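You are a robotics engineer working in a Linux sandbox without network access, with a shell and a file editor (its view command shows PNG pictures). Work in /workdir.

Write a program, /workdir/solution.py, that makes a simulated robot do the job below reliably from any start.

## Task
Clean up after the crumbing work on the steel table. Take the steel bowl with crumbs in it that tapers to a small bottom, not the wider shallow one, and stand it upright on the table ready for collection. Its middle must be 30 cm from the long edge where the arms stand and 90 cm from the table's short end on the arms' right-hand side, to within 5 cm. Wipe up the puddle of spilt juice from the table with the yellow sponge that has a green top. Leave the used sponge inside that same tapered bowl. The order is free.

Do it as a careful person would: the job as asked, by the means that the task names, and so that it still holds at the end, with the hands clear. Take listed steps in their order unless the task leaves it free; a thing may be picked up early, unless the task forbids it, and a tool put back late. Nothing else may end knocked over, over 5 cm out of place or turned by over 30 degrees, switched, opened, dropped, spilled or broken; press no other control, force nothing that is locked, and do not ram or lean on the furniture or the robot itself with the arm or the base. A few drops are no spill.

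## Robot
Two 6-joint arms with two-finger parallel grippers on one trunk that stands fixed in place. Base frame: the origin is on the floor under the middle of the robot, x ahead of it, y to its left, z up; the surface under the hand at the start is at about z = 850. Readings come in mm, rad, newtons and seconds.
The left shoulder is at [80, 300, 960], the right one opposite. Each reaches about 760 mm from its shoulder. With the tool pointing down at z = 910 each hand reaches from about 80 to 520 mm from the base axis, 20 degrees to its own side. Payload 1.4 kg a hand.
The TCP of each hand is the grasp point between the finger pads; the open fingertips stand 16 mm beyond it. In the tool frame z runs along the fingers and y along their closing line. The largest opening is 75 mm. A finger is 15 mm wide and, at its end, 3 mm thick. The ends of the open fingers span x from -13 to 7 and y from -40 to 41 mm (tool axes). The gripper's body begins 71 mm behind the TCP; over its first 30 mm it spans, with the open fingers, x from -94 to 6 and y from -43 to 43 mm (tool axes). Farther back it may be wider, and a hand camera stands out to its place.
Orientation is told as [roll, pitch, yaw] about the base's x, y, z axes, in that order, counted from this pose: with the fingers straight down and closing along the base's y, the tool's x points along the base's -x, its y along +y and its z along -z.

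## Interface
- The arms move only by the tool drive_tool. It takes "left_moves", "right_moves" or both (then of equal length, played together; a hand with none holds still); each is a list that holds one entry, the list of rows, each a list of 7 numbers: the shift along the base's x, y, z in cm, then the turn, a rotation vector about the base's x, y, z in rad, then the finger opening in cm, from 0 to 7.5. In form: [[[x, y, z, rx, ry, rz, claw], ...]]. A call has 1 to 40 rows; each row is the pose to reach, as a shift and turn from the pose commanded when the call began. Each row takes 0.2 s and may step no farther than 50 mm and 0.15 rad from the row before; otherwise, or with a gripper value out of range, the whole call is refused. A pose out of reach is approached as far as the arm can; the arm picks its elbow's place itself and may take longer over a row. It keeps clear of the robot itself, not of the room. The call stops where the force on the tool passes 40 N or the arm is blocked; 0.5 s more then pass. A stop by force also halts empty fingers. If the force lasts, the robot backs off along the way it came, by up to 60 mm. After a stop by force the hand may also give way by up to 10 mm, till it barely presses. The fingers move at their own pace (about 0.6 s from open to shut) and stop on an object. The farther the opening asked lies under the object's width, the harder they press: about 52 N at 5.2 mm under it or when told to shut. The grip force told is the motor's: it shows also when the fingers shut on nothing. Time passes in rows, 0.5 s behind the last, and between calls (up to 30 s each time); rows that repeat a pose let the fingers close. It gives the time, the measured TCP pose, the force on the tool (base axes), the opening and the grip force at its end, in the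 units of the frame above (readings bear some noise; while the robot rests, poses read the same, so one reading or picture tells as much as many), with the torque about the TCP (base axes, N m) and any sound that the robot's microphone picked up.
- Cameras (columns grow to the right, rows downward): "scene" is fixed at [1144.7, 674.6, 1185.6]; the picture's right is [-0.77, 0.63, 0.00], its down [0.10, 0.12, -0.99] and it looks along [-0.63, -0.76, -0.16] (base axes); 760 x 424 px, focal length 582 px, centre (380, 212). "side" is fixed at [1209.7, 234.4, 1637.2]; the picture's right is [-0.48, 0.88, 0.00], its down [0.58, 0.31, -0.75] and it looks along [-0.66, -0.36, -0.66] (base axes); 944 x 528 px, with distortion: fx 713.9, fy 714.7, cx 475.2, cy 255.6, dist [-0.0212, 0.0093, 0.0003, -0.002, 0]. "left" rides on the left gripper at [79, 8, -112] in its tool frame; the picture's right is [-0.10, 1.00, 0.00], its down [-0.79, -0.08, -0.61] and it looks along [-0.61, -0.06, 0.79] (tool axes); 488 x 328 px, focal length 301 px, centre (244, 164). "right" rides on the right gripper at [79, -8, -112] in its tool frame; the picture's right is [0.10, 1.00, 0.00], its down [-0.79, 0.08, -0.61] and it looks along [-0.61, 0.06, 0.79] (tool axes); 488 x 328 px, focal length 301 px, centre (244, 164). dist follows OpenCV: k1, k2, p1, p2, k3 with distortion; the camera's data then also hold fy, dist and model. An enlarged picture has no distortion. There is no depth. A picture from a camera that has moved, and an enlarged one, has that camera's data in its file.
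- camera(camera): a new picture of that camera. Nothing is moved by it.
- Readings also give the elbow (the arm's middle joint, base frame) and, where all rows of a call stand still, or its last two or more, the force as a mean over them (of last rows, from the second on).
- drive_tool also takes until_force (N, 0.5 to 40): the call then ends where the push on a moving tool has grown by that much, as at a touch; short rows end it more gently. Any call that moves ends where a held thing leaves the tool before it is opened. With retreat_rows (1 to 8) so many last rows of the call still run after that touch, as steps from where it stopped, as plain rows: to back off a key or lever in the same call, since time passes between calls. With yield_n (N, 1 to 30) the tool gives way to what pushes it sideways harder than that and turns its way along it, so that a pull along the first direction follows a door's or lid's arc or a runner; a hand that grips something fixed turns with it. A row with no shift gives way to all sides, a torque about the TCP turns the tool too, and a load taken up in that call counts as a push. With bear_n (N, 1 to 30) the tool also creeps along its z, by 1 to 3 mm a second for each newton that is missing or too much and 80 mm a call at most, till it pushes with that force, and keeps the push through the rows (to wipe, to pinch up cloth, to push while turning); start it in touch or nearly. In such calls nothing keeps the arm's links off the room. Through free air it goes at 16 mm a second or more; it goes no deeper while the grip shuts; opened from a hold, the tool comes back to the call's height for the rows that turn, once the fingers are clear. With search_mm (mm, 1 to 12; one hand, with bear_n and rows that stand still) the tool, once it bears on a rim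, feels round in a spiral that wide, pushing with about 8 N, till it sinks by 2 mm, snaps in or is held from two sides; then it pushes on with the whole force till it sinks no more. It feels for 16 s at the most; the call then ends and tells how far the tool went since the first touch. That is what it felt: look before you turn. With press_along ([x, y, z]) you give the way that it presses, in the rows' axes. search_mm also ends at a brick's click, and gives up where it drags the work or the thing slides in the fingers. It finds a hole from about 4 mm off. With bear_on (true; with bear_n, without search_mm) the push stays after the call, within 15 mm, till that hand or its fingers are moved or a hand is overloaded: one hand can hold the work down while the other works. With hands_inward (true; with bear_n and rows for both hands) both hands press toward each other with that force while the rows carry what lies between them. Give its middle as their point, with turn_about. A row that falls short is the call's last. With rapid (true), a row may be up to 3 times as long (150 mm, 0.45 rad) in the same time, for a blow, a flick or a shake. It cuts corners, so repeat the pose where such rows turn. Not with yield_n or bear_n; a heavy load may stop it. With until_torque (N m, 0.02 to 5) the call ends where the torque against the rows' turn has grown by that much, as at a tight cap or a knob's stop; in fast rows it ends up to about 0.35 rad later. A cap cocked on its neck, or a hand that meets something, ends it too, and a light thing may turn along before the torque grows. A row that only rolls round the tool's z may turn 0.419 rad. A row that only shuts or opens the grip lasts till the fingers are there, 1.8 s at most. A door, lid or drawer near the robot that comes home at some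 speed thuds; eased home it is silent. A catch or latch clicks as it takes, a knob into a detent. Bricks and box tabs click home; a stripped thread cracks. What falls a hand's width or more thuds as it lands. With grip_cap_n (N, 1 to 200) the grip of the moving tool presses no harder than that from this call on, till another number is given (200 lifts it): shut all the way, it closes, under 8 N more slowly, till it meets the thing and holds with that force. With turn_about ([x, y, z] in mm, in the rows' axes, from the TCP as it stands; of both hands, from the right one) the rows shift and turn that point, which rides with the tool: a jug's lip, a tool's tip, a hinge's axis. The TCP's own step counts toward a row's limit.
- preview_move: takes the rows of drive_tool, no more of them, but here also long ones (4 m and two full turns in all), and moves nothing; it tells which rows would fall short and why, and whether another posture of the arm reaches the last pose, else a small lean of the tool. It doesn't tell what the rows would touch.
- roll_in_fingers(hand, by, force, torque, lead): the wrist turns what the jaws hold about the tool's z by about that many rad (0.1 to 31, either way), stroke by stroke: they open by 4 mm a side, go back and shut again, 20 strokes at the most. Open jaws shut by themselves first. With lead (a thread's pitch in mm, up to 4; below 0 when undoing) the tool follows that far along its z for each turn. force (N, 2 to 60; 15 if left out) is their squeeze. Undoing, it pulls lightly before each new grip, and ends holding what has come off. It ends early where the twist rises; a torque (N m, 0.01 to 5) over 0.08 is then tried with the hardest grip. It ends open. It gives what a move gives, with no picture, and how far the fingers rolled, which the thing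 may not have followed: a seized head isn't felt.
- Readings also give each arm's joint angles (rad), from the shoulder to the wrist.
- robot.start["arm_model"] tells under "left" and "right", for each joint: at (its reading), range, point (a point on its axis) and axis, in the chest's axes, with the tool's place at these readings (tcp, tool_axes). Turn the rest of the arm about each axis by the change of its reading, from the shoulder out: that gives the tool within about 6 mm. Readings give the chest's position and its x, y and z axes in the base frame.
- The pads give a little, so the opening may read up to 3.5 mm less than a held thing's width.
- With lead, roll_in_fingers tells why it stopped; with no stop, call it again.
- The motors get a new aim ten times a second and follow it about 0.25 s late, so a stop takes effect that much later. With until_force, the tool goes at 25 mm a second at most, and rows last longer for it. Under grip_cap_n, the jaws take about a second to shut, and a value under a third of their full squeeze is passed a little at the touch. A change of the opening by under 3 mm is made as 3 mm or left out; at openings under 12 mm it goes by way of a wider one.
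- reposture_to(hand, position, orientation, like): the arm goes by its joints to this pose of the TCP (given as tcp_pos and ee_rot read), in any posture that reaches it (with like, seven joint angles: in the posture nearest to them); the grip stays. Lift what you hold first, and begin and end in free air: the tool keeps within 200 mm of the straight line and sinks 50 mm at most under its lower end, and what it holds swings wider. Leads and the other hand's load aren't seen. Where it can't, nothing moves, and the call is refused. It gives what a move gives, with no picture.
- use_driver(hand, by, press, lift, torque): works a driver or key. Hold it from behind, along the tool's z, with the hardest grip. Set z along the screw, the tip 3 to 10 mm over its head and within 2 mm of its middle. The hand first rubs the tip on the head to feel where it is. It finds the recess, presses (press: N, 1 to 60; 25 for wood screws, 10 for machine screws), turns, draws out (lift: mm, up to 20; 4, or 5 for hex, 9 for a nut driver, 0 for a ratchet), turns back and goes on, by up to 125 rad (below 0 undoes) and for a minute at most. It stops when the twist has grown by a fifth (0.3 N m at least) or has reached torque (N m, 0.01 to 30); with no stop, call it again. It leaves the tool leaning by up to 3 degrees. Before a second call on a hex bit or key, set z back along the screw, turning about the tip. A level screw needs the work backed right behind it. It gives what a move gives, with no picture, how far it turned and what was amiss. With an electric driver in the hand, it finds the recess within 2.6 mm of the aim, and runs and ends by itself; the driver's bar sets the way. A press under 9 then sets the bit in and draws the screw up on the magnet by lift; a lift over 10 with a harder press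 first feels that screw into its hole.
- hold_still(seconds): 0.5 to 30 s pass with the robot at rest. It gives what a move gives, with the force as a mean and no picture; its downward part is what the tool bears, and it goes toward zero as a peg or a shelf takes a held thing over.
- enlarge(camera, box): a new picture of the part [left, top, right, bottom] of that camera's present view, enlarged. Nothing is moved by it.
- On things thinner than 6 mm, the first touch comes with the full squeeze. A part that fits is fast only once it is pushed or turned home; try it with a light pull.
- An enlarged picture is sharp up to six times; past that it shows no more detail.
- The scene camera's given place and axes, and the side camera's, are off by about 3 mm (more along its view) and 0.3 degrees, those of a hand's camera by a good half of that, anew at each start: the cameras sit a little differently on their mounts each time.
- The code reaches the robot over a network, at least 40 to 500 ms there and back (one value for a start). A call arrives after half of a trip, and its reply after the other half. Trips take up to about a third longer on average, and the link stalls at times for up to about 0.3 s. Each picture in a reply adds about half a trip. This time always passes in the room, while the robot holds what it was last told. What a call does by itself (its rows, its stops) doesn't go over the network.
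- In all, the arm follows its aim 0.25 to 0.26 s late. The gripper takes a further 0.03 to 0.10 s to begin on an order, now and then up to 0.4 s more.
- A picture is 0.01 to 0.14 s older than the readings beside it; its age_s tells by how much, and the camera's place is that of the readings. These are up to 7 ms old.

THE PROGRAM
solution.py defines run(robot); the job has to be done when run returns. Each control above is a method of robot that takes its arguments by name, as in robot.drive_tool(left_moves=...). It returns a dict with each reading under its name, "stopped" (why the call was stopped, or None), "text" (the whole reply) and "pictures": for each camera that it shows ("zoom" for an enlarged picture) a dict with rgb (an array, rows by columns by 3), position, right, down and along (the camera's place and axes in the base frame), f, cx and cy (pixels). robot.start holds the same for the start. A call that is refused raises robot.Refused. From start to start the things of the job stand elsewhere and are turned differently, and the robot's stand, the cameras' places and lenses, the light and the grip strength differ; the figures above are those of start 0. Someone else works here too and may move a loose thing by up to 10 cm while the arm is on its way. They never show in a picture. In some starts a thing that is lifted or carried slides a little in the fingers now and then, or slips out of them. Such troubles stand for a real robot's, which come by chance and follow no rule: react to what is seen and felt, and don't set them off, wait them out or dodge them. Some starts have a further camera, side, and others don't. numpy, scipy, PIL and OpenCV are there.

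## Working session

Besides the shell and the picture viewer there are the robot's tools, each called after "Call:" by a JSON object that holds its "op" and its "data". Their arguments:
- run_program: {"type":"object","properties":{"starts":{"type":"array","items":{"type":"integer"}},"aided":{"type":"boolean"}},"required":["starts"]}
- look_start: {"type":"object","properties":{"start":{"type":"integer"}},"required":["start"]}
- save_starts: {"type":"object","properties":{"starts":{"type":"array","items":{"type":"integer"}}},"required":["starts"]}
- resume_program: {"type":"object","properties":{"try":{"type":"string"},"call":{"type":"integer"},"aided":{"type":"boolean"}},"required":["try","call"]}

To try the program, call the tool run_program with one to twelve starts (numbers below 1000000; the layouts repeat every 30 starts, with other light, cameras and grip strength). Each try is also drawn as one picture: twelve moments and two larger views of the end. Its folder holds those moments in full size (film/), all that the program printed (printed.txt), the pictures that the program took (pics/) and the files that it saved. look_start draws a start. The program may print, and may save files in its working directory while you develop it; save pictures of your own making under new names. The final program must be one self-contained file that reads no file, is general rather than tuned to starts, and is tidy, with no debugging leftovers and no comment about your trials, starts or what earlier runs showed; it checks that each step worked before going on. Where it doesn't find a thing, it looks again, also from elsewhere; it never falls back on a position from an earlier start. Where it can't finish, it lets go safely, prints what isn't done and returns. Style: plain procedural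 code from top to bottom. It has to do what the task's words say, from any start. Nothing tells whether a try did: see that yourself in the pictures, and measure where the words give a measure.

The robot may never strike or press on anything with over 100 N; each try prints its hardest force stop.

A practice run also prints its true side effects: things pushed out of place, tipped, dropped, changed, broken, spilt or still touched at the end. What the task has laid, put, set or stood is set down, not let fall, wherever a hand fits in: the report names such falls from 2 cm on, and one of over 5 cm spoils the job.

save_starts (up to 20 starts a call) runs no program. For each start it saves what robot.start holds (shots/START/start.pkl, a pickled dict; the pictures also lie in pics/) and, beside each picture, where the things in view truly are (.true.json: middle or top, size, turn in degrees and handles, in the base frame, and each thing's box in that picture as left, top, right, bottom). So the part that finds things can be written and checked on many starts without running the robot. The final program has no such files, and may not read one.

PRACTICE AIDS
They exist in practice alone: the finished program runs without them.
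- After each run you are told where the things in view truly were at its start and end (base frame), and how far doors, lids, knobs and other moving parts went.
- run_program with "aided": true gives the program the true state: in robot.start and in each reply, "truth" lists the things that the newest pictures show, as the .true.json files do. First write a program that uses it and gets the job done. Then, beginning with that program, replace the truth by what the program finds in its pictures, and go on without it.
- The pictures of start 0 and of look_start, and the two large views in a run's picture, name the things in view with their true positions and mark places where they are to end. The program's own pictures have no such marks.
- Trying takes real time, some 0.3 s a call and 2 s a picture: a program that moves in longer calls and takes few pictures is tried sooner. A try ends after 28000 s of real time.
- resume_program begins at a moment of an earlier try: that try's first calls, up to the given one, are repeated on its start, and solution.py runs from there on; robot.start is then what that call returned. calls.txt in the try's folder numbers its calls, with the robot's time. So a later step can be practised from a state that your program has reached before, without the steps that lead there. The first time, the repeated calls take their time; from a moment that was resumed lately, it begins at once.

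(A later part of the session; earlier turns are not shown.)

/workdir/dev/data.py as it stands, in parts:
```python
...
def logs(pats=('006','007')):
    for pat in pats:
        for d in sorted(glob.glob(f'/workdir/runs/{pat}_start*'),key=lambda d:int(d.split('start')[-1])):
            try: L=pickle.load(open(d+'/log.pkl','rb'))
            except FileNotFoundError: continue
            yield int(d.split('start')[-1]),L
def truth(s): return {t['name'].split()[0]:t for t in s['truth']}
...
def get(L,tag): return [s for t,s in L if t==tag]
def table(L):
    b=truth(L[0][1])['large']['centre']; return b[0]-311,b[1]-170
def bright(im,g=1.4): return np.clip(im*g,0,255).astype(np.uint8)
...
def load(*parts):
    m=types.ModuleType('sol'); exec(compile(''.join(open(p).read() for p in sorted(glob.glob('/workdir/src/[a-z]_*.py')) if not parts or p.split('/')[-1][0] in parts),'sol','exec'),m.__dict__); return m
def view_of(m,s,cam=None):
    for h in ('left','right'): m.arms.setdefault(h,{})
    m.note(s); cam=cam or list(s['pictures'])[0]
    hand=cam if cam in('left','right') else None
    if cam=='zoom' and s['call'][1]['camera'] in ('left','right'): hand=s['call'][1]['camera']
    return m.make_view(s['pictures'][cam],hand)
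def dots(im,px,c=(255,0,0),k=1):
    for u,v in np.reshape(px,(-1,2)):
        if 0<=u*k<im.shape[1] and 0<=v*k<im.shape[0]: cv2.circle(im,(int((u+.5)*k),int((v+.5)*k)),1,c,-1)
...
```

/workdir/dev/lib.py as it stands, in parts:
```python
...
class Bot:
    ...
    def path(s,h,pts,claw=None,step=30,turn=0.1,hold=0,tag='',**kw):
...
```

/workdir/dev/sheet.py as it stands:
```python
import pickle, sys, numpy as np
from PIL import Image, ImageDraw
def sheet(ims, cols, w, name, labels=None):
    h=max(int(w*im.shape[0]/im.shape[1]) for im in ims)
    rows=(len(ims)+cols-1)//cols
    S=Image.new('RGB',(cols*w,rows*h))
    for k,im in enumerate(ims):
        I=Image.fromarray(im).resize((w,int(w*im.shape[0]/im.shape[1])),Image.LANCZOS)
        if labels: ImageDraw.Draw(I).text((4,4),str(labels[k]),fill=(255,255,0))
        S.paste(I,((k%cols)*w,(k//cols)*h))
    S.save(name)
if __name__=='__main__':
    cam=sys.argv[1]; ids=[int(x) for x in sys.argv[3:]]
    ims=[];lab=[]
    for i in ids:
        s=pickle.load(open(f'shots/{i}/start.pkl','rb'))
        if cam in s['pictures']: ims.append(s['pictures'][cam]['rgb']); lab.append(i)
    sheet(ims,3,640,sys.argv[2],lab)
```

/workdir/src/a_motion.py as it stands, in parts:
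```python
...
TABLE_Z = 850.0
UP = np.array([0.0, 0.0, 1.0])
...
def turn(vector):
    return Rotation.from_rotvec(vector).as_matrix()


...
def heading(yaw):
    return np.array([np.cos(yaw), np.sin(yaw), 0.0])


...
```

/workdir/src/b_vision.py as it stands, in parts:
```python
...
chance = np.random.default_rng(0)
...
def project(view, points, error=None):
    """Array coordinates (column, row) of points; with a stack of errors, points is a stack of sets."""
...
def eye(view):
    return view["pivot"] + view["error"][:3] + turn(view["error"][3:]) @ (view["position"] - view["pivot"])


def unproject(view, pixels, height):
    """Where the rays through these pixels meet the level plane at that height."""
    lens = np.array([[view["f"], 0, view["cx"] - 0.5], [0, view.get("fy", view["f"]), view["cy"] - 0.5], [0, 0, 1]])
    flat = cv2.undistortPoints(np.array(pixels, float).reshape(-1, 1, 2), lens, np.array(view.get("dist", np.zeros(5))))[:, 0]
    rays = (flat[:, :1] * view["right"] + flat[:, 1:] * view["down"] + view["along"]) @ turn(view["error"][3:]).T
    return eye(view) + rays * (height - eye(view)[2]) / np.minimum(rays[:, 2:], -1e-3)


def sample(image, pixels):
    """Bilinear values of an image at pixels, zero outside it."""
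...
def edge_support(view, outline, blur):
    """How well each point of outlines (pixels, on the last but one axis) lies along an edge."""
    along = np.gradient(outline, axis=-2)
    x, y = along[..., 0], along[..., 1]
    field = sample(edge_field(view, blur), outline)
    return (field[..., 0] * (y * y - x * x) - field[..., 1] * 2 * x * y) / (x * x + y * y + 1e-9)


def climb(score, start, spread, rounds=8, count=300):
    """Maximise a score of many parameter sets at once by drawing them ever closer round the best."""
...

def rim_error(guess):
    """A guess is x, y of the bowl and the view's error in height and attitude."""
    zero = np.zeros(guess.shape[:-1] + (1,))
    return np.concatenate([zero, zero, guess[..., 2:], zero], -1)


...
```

View /workdir/view/a.png

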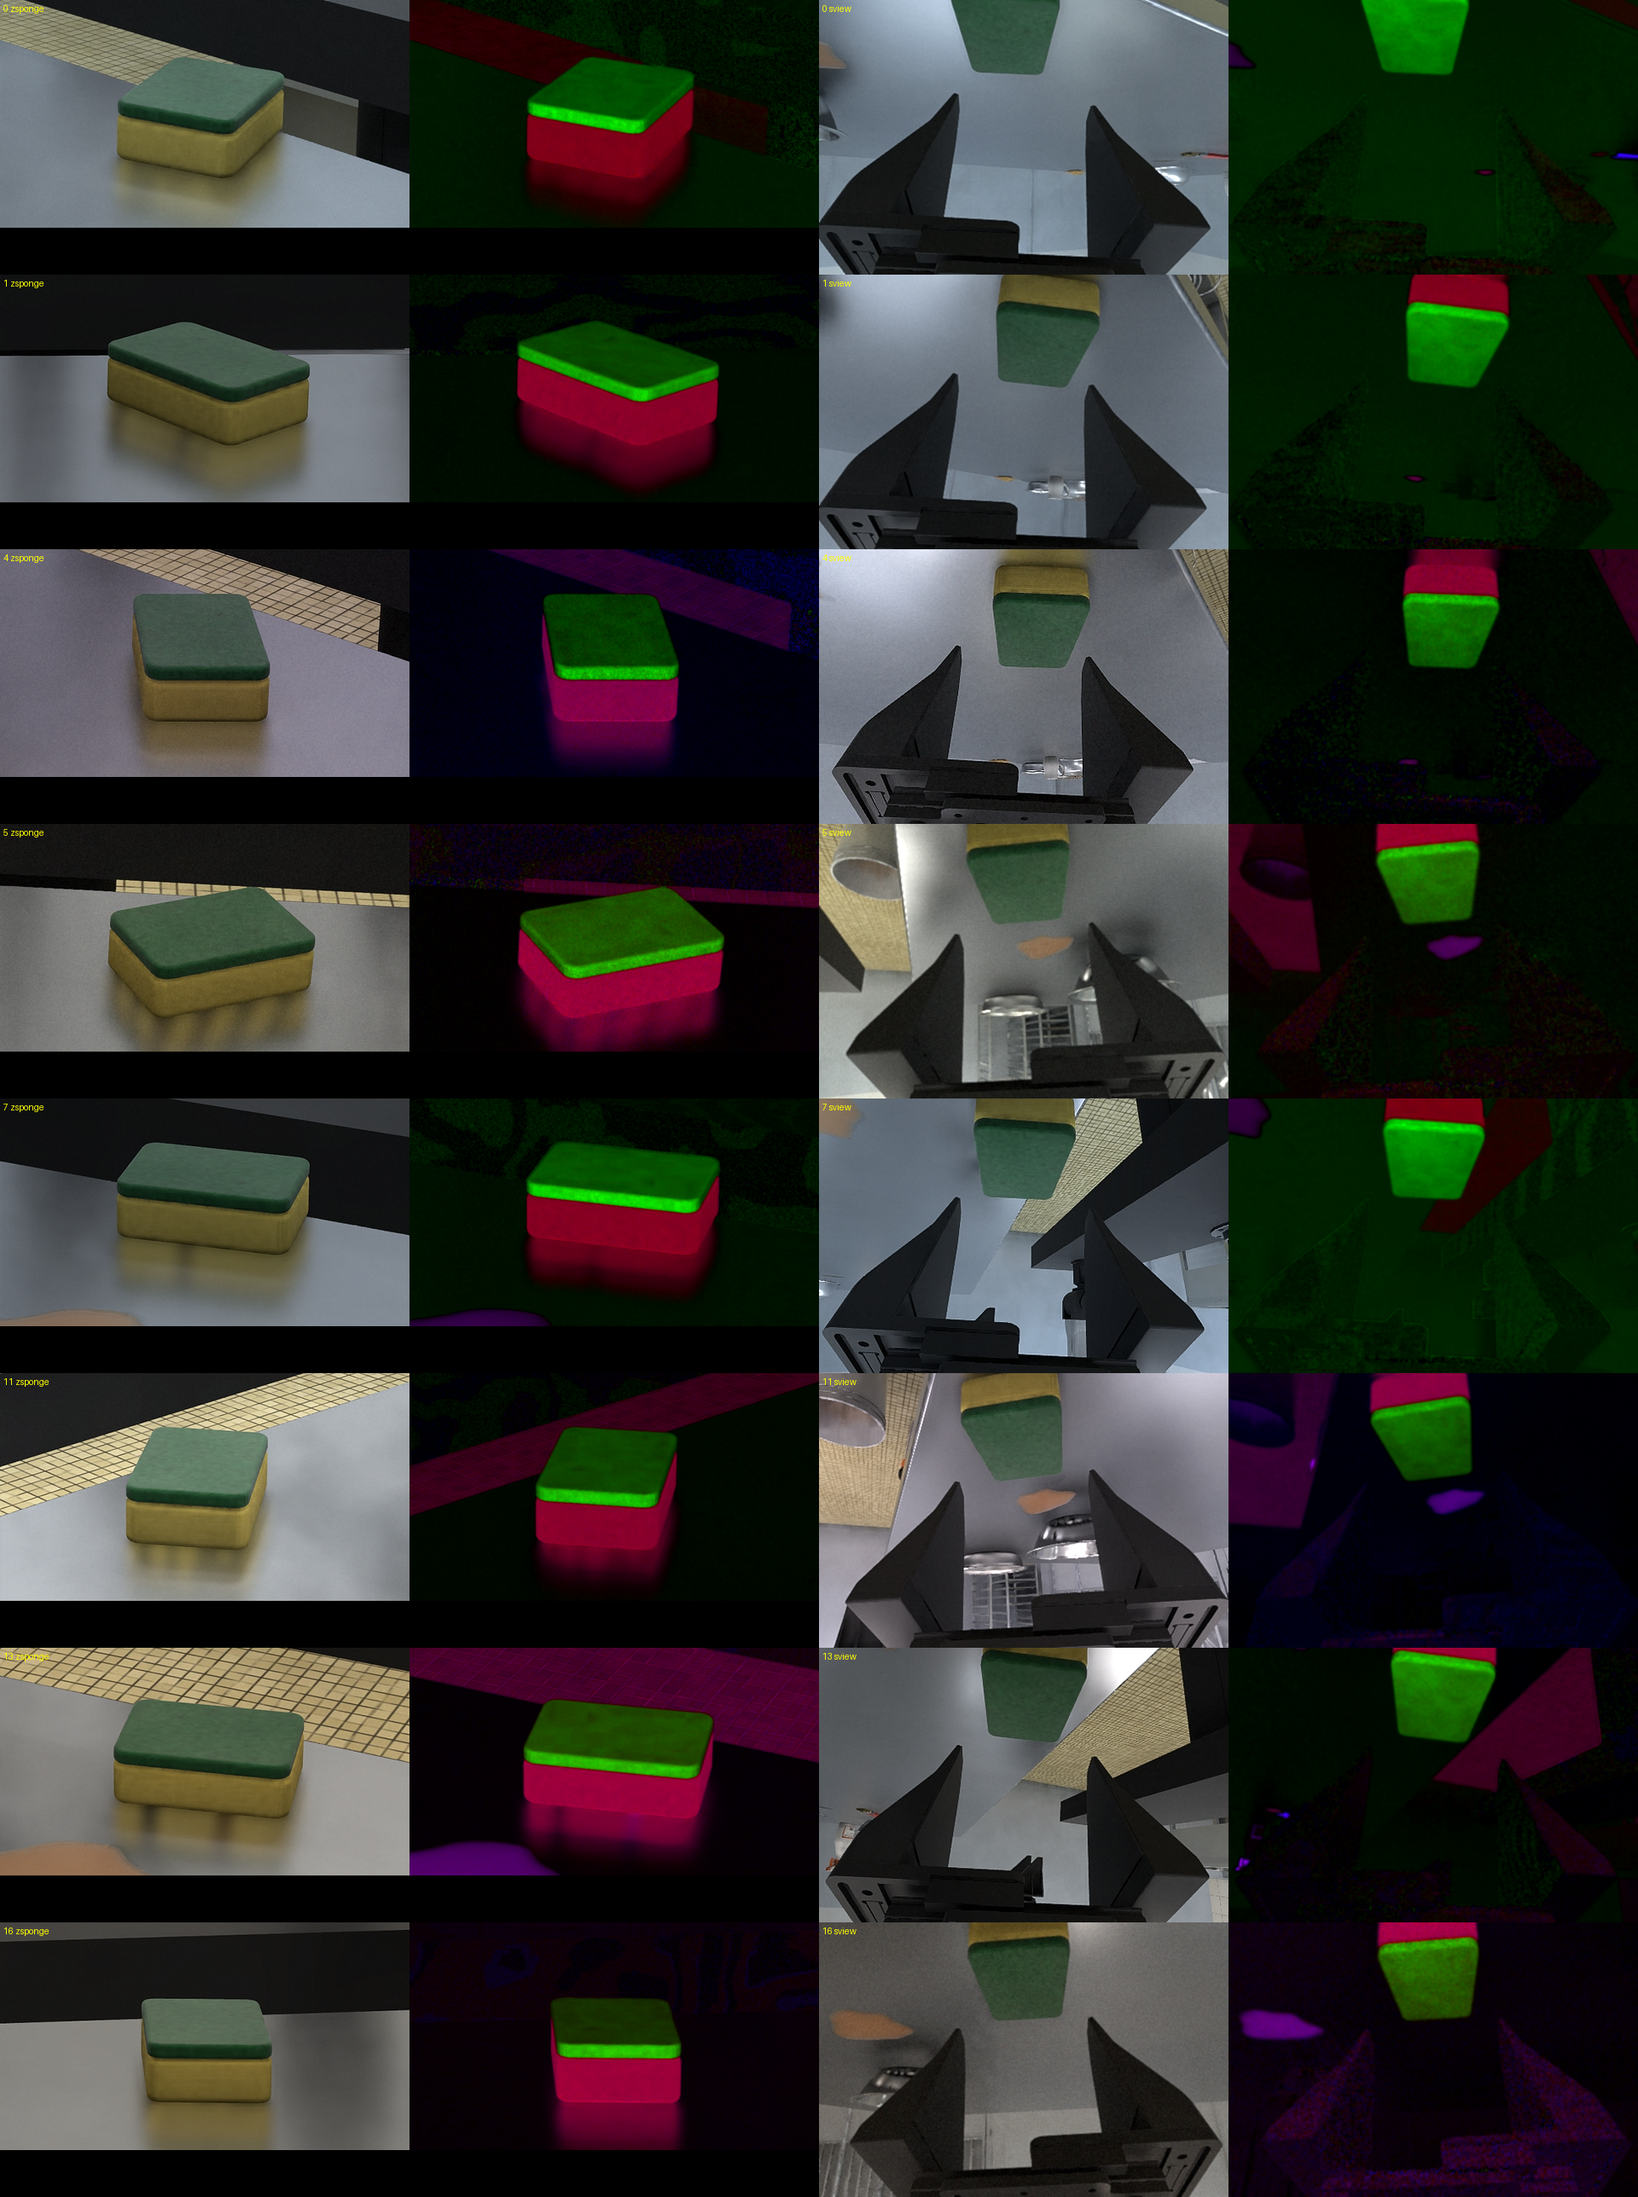

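```bash
cd /workdir && cat > src/c_table.py <<'E'


# The table

def find_edge(view, axis, inside, outside, stretch):
    """The first long straight edge of the table top on the way from inside to outside along a base axis.

    It is sought over a stretch of the other axis. Gives the view, the axis and the pixels of its ends, or None.
    """
    run = np.linspace(*stretch, 120)
    places = np.arange(inside, outside, -1.5)
    slopes = np.linspace(-0.14, 0.14, 71) if view["hand"] else np.linspace(-0.04, 0.04, 33)
    lines = np.full((len(places), len(slopes), len(run), 3), TABLE_Z)
    lines[..., axis] = places[:, None, None] + slopes[:, None] * (run - run.mean())
    lines[..., 1 - axis] = run
    pixels = project(view, lines)
    length = np.linalg.norm(np.gradient(pixels, axis=2), axis=3) * (sample(view["free"], pixels) > 0.9)
    evidence = edge_support(view, pixels, 0) * length
    support = evidence.sum(2) / np.maximum(length.sum(2), 130)
    strong = np.flatnonzero(support.max(1) > (0.33 if view["hand"] else 0.25))
    if len(strong) == 0:
        return None
    near = support[strong[0]:strong[0] + 8]
    place, slope = np.unravel_index(np.argmax(near), near.shape)
    share = np.cumsum(np.maximum(evidence[strong[0] + place, slope], 0))
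    return view, axis, pixels[strong[0] + place, slope, np.searchsorted(share, share[-1] * np.array([0.1, 0.9]))]


def fit_corner(edges):
    """The table's near right corner and its yaw, fitted along with the errors of the views that show its edges."""
    views = list({id(view): view for view, _, _ in edges}.values())

    def misfit(guess):
        corner, gaps = np.append(guess[:2], TABLE_Z), [guess[2:3] / 0.02, guess[3:]]
        for view, error in zip(views, guess[3:].reshape(-1, 6)):
            view["error"] = error * view["slack"]
        for view, axis, pixels in edges:
            normal = np.cross(corner - eye(view), heading(guess[2] + (1 - axis) * np.pi / 2))
            rays = unproject(view, pixels, TABLE_Z) - eye(view)
            gaps.append(view["f"] * (rays @ normal) / np.linalg.norm(rays, axis=1) / np.linalg.norm(normal))
        return np.concatenate(gaps)

    rough = [np.median([unproject(view, pixels, TABLE_Z)[:, axis].mean() for view, axis, pixels in edges if axis == k])
             for k in (0, 1)]
    fit = optimize.least_squares(misfit, np.r_[rough, np.zeros(1 + 6 * len(views))], loss="soft_l1", f_scale=2.0, x_scale="jac")
    return np.append(fit.x[:2], TABLE_Z), fit.x[2]
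E
cat > src/d_sponge.py <<'E'


# The sponge and the juice

SPONGE_SIZE = np.array([95.0, 65.0, 32.0])
SPONGE_PAD, SPONGE_ROUNDING = 8.0, 9.0
SPONGE_RESTS = (0.0, np.pi / 2, np.pi)


def tints(view):
    """How much redder than green, and greener than blue, each pixel is than the bare steel."""
    if "tints" not in view:
        shade = np.log(cv2.GaussianBlur(view["rgb"].astype(np.float32), (0, 0), 1.0) + 12)
        tint = shade[..., :2] - shade[..., 1:]
        lit = view["free"] & (shade.mean(2) > np.percentile(shade.mean(2), 40))
        grey = lit & (tint[..., 1] < np.percentile(tint[lit][:, 1], 20) + 0.12)
        view["tints"] = np.moveaxis(tint - np.median(tint[grey], 0), 2, 0)
    return view["tints"]


def sponge_colours(view):
    """For green and for yellow: 1 where a pixel has that colour, -1 where not, 0 where the hand is in the way."""
    red, warm = tints(view)
    green = np.clip((-red - 0.11) / 0.05, -1, 1)
    yellow = np.clip(np.minimum(warm - 0.42, 1.5 * (warm - 1.6 * red - 0.1)) / 0.1, -1, 1)
    return green * view["free"], np.minimum(yellow, -green) * view["free"]


def sponge_parts(rest):
    """Corner points of the green pad and of the yellow body of a sponge that lies rolled by rest about its length."""
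    angles = (np.arange(4)[:, None] + [0.02, 0.35, 0.65, 0.98]).ravel() * np.pi / 2
    arc = np.stack([np.cos(angles), np.sin(angles)], 1)
    outline = np.sign(arc) * (SPONGE_SIZE[:2] / 2 - SPONGE_ROUNDING) + SPONGE_ROUNDING * arc
    top = SPONGE_SIZE[2] / 2
    parts = np.array([[(x, y, z) for x, y in outline for z in levels]
                      for levels in ((top - SPONGE_PAD, top), (-top, top - SPONGE_PAD))]) @ turn([rest, 0, 0]).T
    return parts + [0, 0, TABLE_Z - parts[..., 2].min()]


def sponge_scores(view, colours, origin, guesses, rest):
    """Pixels that agree less pixels that don't, for guesses of x, y, the view's error (as for a bowl) and yaw."""
    parts = sponge_parts(rest)
    spin = turn(guesses[:, 5:] * UP)
    points = parts.reshape(-1, 3) @ spin.transpose(0, 2, 1) + guesses[:, None, :3] * [1, 1, 0]
    pixels = np.round((project(view, points, guess_error(guesses)) - origin) * 8).astype(np.int32)
    pad_in_front = np.sum((eye(view) - points[:, 0]) * (spin @ turn([rest, 0, 0])[:, 2]), 1) > 0
    scores = []
    for outlines, in_front in zip(pixels.reshape(len(guesses), 2, -1, 2), pad_in_front):
        masks = np.zeros((2, *colours[0].shape), np.uint8)
        for part in (1, 0) if in_front else (0, 1):
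            hull = cv2.convexHull(outlines[part])
            cv2.fillConvexPoly(masks[part], hull, 1, shift=3)
            cv2.fillConvexPoly(masks[1 - part], hull, 0, shift=3)
        scores.append(sum(cv2.mean(colour, mask)[0] * cv2.countNonZero(mask) for colour, mask in zip(colours, masks)))
    return np.array(scores)


def find_sponge(view, low, high, rests=SPONGE_RESTS):
    """The sponge as it lies on the table with its middle between the corners low and high, or None."""
    green, yellow = sponge_colours(view)
    coloured = cv2.morphologyEx(((green > 0) | (yellow > 0.9)).astype(np.uint8), cv2.MORPH_OPEN, np.ones((3, 3), np.uint8))
    count, labels, boxes, middles = cv2.connectedComponentsWithStats(cv2.dilate(coloured, np.ones((3, 3), np.uint8)))
    spots = unproject(view, middles, TABLE_Z + 22)
    areas = boxes[:, 4] * np.sum(np.square(spots - eye(view)), 1) / view["f"] ** 2
    blobs = [k for k in range(1, count) if np.all(spots[k, :2] > low) and np.all(spots[k, :2] < high) and 700 < areas[k] < 30000]
    if not blobs:
        return None
    blob = max(blobs, key=lambda k: min(areas[k], 2000) + 3 * areas[k] * np.mean(green[labels == k] > 0))
    left, top, width, height, _ = boxes[blob]
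    pad = int(25 * view["f"] / np.linalg.norm(spots[blob] - eye(view)))
    origin = np.maximum([left - pad, top - pad], 0)
    window = np.s_[origin[1]:top + height + pad, origin[0]:left + width + pad]
    colours = [np.ascontiguousarray(green[window]), 0.5 * yellow[window]]
    full = sum(np.maximum(colour, 0)[labels[window] == blob].sum() for colour in colours)
    slack, fits = view["slack"][2:5], []

    def score(guesses, rest):
        return sponge_scores(view, colours, origin, guesses, rest) / full - 0.002 * np.square(guesses[:, 2:5] / slack).sum(1)

    for rest in rests:
        guesses = chance.normal(np.r_[spots[blob, :2], 0, 0, 0, 0], np.r_[10, 10, slack / 2, 9], (500, 6))
        guess, _ = climb(lambda tries: score(tries, rest), guesses[np.argmax(score(guesses, rest))], np.r_[6, 6, slack, 0.2], 6, 120)
        fits.append((score(guess[None], rest)[0], rest, guess))
    _, rest, guess = max(fits, key=lambda fit: fit[0])
    guess, _ = climb(lambda tries: score(tries, rest), guess, np.r_[3, 3, slack / 2, 0.05], 16, 160)
    match = score(guess[None], rest)[0]
    if match < 0.45:
        return None
    _, width, height = np.abs(turn([rest, 0, 0]) @ SPONGE_SIZE)
    return {"middle": np.append(guess[:2], TABLE_Z), "yaw": guess[5], "rest": rest, "width": width, "height": height,
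            "error": guess_error(guess), "match": match}
E
sed -i 's/rim_error/guess_error/g; s/guess\[\.\.\., 2:\], zero/guess[..., 2:5], zero/' src/b_vision.py
cat > dev/t_edge.py <<'E'
import sys; sys.path.insert(0,'dev')
from data import *
m=load('a','b','c')
for st,L in logs():
    E,R=table(L); o=[]; t0=time.time(); ed=[]
    for tag,k,span in (('scene',0,(-600,500)),('park',0,(50,550)),('park',1,(-550,-50))):
        v=view_of(m,get(L,tag)[k]); ed.append(m.find_edge(v,0,480,180,span))
    v=view_of(m,get(L,'corner2')[0]); ed+=[m.find_edge(v,0,E+60,E-60,(R+30,-400)),m.find_edge(v,1,-500,-1000,(E+10,E+450))]
    c,yaw=m.fit_corner([e for e in ed if e])
    print(f'{st:2d}',[int(e is not None) for e in ed],c[:2]-(E,R),round(np.degrees(yaw),1),np.degrees(v['error'][3:]),v['error'][:3],round(time.time()-t0,1))
E
python dev/t_edge.py
cat > dev/t_sp.py <<'E'
import sys; sys.path.insert(0,'dev')
from data import *
m=load('a','b','c','d'); ims=[];lab=[]
for st,L in logs():
    out=[]
    for tag in ('scene','zsponge','sview','spre'):
        s=get(L,tag)[0]; v=view_of(m,s); S=truth(s)['sponge']; t0=time.time()
        c=np.array(S['corners'])[:,:2]; e=max((c[1]-c[0],c[2]-c[1]),key=np.linalg.norm); y0=np.arctan2(e[1],e[0])
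        r=m.find_sponge(v,(250,-600),(900,600))
        if r is None: out.append('None'); continue
        dy=(np.degrees(r['yaw']-y0)+90)%180-90
        out.append(f"{r['middle'][:2]-S['centre'][:2]} y{dy:.1f} r{r['rest']:.0f} z{r['error'][2]:.1f} {np.degrees(r['error'][3:5])} m{r['match']:.2f} {time.time()-t0:.1f}s")
        if tag in('spre','zsponge'):
            im=bright(v['rgb']); v['error']=r['error']; dots(im,m.project(v,m.sponge_parts(r['rest']).reshape(-1,3)@m.turn([0,0,r['yaw']]).T+r['middle']*[1,1,0]))
            ims.append(im);lab.append(st)
    print(st,' | '.join(out))
sheet(ims[:20],4,480,'view/a.png',lab)
E
python dev/t_sp.py
```

```text
 0 [1, 1, 1, 1, 1] [-6.1 16. ] 0.5 [-3.4 -0.4 -1.5] [-1.8 -0.  -1.8] 1.1
 1 [1, 1, 1, 1, 1] [  0.3 -20.7] 0.1 [1.5 2.  0.5] [0.5 0.  0.4] 0.9
 2 [1, 1, 1, 1, 1] [ 2.  -1.3] 0.3 [ 0.3 -0.1  0.3] [0.6 0.  0.4] 0.9
 3 [1, 1, 1, 1, 1] [-3.3 -4.3] -0.2 [ 0.8 -1.  -1.8] [ 0.7 -0.   0.5] 0.9
 4 [1, 1, 1, 1, 1] [  0.1 -30.2] -0.1 [ 4.8  0.9 -2.4] [ 2.6 -0.   1.7] 0.8
 5 [1, 1, 1, 0, 1] [ 7.9 -4.4] 0.3 [ 0.  -0.8 -2.3] [-0. -0. -0.] 0.9
 6 [1, 1, 1, 0, 1] [-2.5 -7.4] -0.2 [-0.  -0.4 -0.6] [-0. -0. -0.] 0.8
 7 [1, 1, 1, 0, 1] [  1.9 -22.4] 0.2 [ 0. -0. -0.] [-0.  0. -0.] 1.0
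 8 [1, 1, 1, 1, 1] [ -0.1 -26.8] 0.2 [1.3 2.4 1.3] [0.8 0.  0.5] 0.8
 9 [1, 1, 1, 1, 1] [  1.2 -10. ] 0.1 [0.2 1.9 0.5] [-1.5 -0.  -1.1] 1.0
10 [1, 1, 1, 1, 1] [-2.7 -3.3] -0.2 [-0.4  0.7  0.3] [-1.1  0.  -0.8] 0.9
11 [1, 1, 1, 1, 1] [-0.5 18.5] 0.0 [-5.6 -0.6  0.6] [-2.1 -0.  -1.6] 0.9
12 [1, 1, 1, 0, 1] [0.1 1.1] 0.3 [ 0.  -1.  -3.1] [ 0.  0. -0.] 1.0
13 [1, 1, 1, 1, 1] [-0.   4.5] 0.2 [-1.5 -1.   0.3] [0.1 0.  0.1] 1.0
14 [1, 1, 1, 1, 1] [ 2.1 -5.3] 0.0 [-0.8  0.5  0.4] [-1.1 -0.  -0.8] 1.0
15 [1, 1, 1, 0, 1] [ 4.5 -0.9] 0.1 [-0.   0.   0.1] [-0. -0.  0.] 0.9
16 [1, 1, 1, 1, 1] [  5.6 -17.7] 0.2 [ 1.9  0.8 -0.1] [0.9 0.  0.6] 1.1
17 [1, 1, 1, 0, 1] [  4. -17.] 0.7 [ 0.  -1.4 -2. ] [-0.  0. -0.] 1.0
0 [-27.2 -24.7] y1.0 r0 z-0.1 [-0.4  0.4] m0.89 0.2s | [-17.1 -17.9] y-1.1 r0 z0.8 [-0.3  0.2] m0.97 1.3s | [  5.5 -14.5] y1.6 r0 z12.7 [ 1.5 -2.9] m0.98 0.3s | [  9.7 -15.5] y1.3 r0 z11.1 [ 1.5 -4.2] m0.98 0.4s
1 [-41.8   8.4] y-1.2 r0 z1.4 [0.2 0.3] m0.96 0.2s | [-23.7   5.1] y0.1 r0 z-0.8 [0.1 0.2] m0.97 1.4s | [-1.4 13.7] y-0.4 r0 z-6.5 [-1.8 -0.2] m0.98 0.4s | [-1.2 10.5] y-0.3 r0 z-6.7 [-2.2 -0.3] m0.98 0.5s
2 [-34.1   5. ] y0.6 r0 z2.9 [0.2 0.8] m0.93 0.2s | [-20.9   3.3] y-0.3 r0 z2.5 [0.  0.5] m0.96 1.5s | [ 1.6 -3.7] y-1.3 r0 z2.5 [ 1.  -2.1] m0.99 0.4s | [ 1.2 -2.2] y-0.9 r0 z2.2 [ 0.6 -1.9] m0.98 0.5s
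3 [-38.9 -30.6] y-1.2 r0 z3.9 [-0.3  0.6] m0.93 0.2s | [-16.  -17.2] y1.0 r0 z1.0 [-0.1  0.3] m0.97 1.3s | [3.8 8.6] y1.0 r0 z0.9 [1.5 1.2] m0.99 0.4s | [3.4 7. ] y0.7 r0 z-0.1 [1.3 1. ] m0.98 0.5s
4 [-39.2 -33. ] y-1.4 r0 z3.8 [-0.6  0.6] m0.93 0.2s | [-18.8 -17.7] y0.4 r0 z1.7 [-0.1  0.2] m0.99 1.2s | [ 1.6 23.4] y2.3 r0 z-5.8 [-0.8  3.8] m0.94 0.4s | [ 1.1 19.9] y2.9 r0 z-7.1 [-0.9  3.2] m0.96 0.5s
5 [-32.    3.6] y0.4 r0 z6.6 [-0.1  0.8] m0.90 0.2s | [-18.2   3.4] y-0.5 r0 z3.1 [-0.   0.7] m0.96 1.4s | [ 3.5 -8.4] y0.2 r0 z-0.7 [-1.3 -0.3] m0.99 0.4s | [ 2.5 -8.7] y0.5 r0 z-0.2 [-1.3  0.2] m0.99 0.5s
6 [-28.6  -4.8] y-0.1 r0 z1.8 [-0.3  0.5] m0.95 0.2s | [-20.3  -1.4] y-0.7 r0 z0.3 [-0.2  0.4] m0.97 1.2s | [-4.2  9.2] y0.0 r0 z0.3 [0.2 0.7] m0.99 0.3s | [-2.9  8. ] y-0.1 r0 z-0.8 [0.2 0.5] m0.99 0.4s
7 [-48.4 -16.2] y-2.5 r0 z1.2 [-0.1  0.4] m0.98 0.2s | [-26.6  -6.9] y-1.4 r0 z-1.1 [-0.   0.1] m0.97 1.2s | [-3.5 13.5] y0.3 r0 z-0.8 [0.  2.4] m0.99 0.3s | [-4.  13.5] y0.4 r0 z-2.0 [0.  2.4] m0.98 0.4s
8 [-41.4 -14.2] y0.5 r0 z3.0 [-0.2  0.3] m0.94 0.2s | [-26.6  -7.8] y-0.5 r0 z-0.6 [-0.1  0.2] m0.97 1.3s | [-0.8  5. ] y-2.1 r0 z-2.2 [-3.9  0.4] m0.99 0.4s | [0.2 4. ] y-2.0 r0 z-1.9 [-3.7  0.3] m0.98 0.5s
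9 [-31.8 -16.7] y1.0 r0 z3.4 [-0.3  0.5] m0.94 0.2s | [-15.6  -8.2] y-0.5 r0 z1.2 [-0.1  0.3] m0.99 1.3s | [1.6 2.9] y-0.9 r0 z0.5 [-1.9 -2. ] m0.99 0.4s | [1.5 1.2] y-1.3 r0 z0.1 [-1.7 -1.7] m0.98 0.5s
10 [-14.4   1.2] y-0.6 r0 z1.4 [-0.1  0.2] m0.94 0.2s | [-12.8   1.8] y-0.1 r0 z0.4 [0.1 0.3] m0.97 1.5s | [-2.6  0.6] y-1.0 r0 z2.7 [ 0.9 -0.9] m0.99 0.4s | [-4.1  0.9] y-0.9 r0 z2.4 [ 0.9 -1.1] m0.99 0.5s
11 [-55.   48.1] y2.4 r0 z4.0 [1.1 0.6] m0.89 0.2s | [-25.6  18.9] y0.1 r0 z1.2 [0.4 0.3] m0.98 1.4s | [ 3.  -9.4] y4.1 r0 z-3.3 [0.4 0. ] m0.99 0.4s | [ 0.7 -8.8] y4.4 r0 z-4.5 [ 0.6 -0.4] m0.99 0.5s
12 [-28.   -1.4] y-1.9 r0 z2.2 [-0.2  0.4] m0.95 0.2s | [-25.6  -1.5] y0.3 r0 z2.4 [-0.1  0.4] m0.97 1.4s | [10.6 -1.1] y2.3 r0 z3.8 [ 2.4 -1.6] m0.99 0.4s | [ 9.6 -3.9] y2.5 r0 z3.4 [ 2.1 -1.7] m0.98 0.5s
13 [-43.9 -18.6] y-0.1 r0 z3.3 [-0.3  0.7] m0.88 0.2s | [-24.2  -8.7] y0.1 r0 z0.4 [-0.2  0.4] m0.97 1.4s | [-3.   1.6] y-0.1 r0 z4.3 [ 1.4 -2.1] m0.99 0.3s | [-4.6  1.4] y-0.2 r0 z3.9 [ 1.5 -1.4] m0.99 0.4s
14 [-33.2  -8.6] y-0.6 r0 z1.2 [-0.2  0.4] m0.93 0.2s | [-19.  -5.] y-0.7 r0 z-0.9 [-0.2  0.3] m0.97 1.2s | [-3.9  9.8] y-1.1 r0 z1.0 [-0.2 -0.4] m0.99 0.3s | [-3.6  7.8] y-1.4 r0 z0.2 [-0.  -0.4] m0.99 0.4s
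15 [-27.1 -15.9] y-0.5 r0 z3.1 [-0.2  0.4] m0.96 0.2s | [-20.5 -14.2] y0.7 r0 z1.9 [-0.2  0.4] m0.97 1.2s | [5.6 4.4] y-1.2 r0 z-1.9 [ 1.3 -0.1] m0.99 0.3s | [6.  2.9] y-1.2 r0 z-1.8 [1.  0.1] m0.98 0.4s
16 [-14.7   1.5] y-1.4 r0 z1.1 [0.1 0.3] m0.90 0.2s | [-23.4   4. ] y0.7 r0 z0.8 [-0.   0.5] m0.98 1.0s | [ 9.  -3.5] y0.1 r0 z3.0 [-1.8 -0.5] m0.99 0.3s | [ 8.9 -2.3] y0.4 r0 z3.4 [-1.8 -0.3] m0.99 0.4s
17 [-30.2 -35.6] y-1.0 r0 z0.9 [-0.2  0. ] m0.96 0.2s | [-21.4 -25.3] y0.9 r0 z-0.1 [-0.   0.1] m0.96 1.3s | [ 2.7 11.2] y1.4 r0 z1.3 [2.6 1.8] m0.99 0.3s | [ 2.4 11.2] y1.5 r0 z1.0 [2.2 2. ] m0.98 0.5s
```

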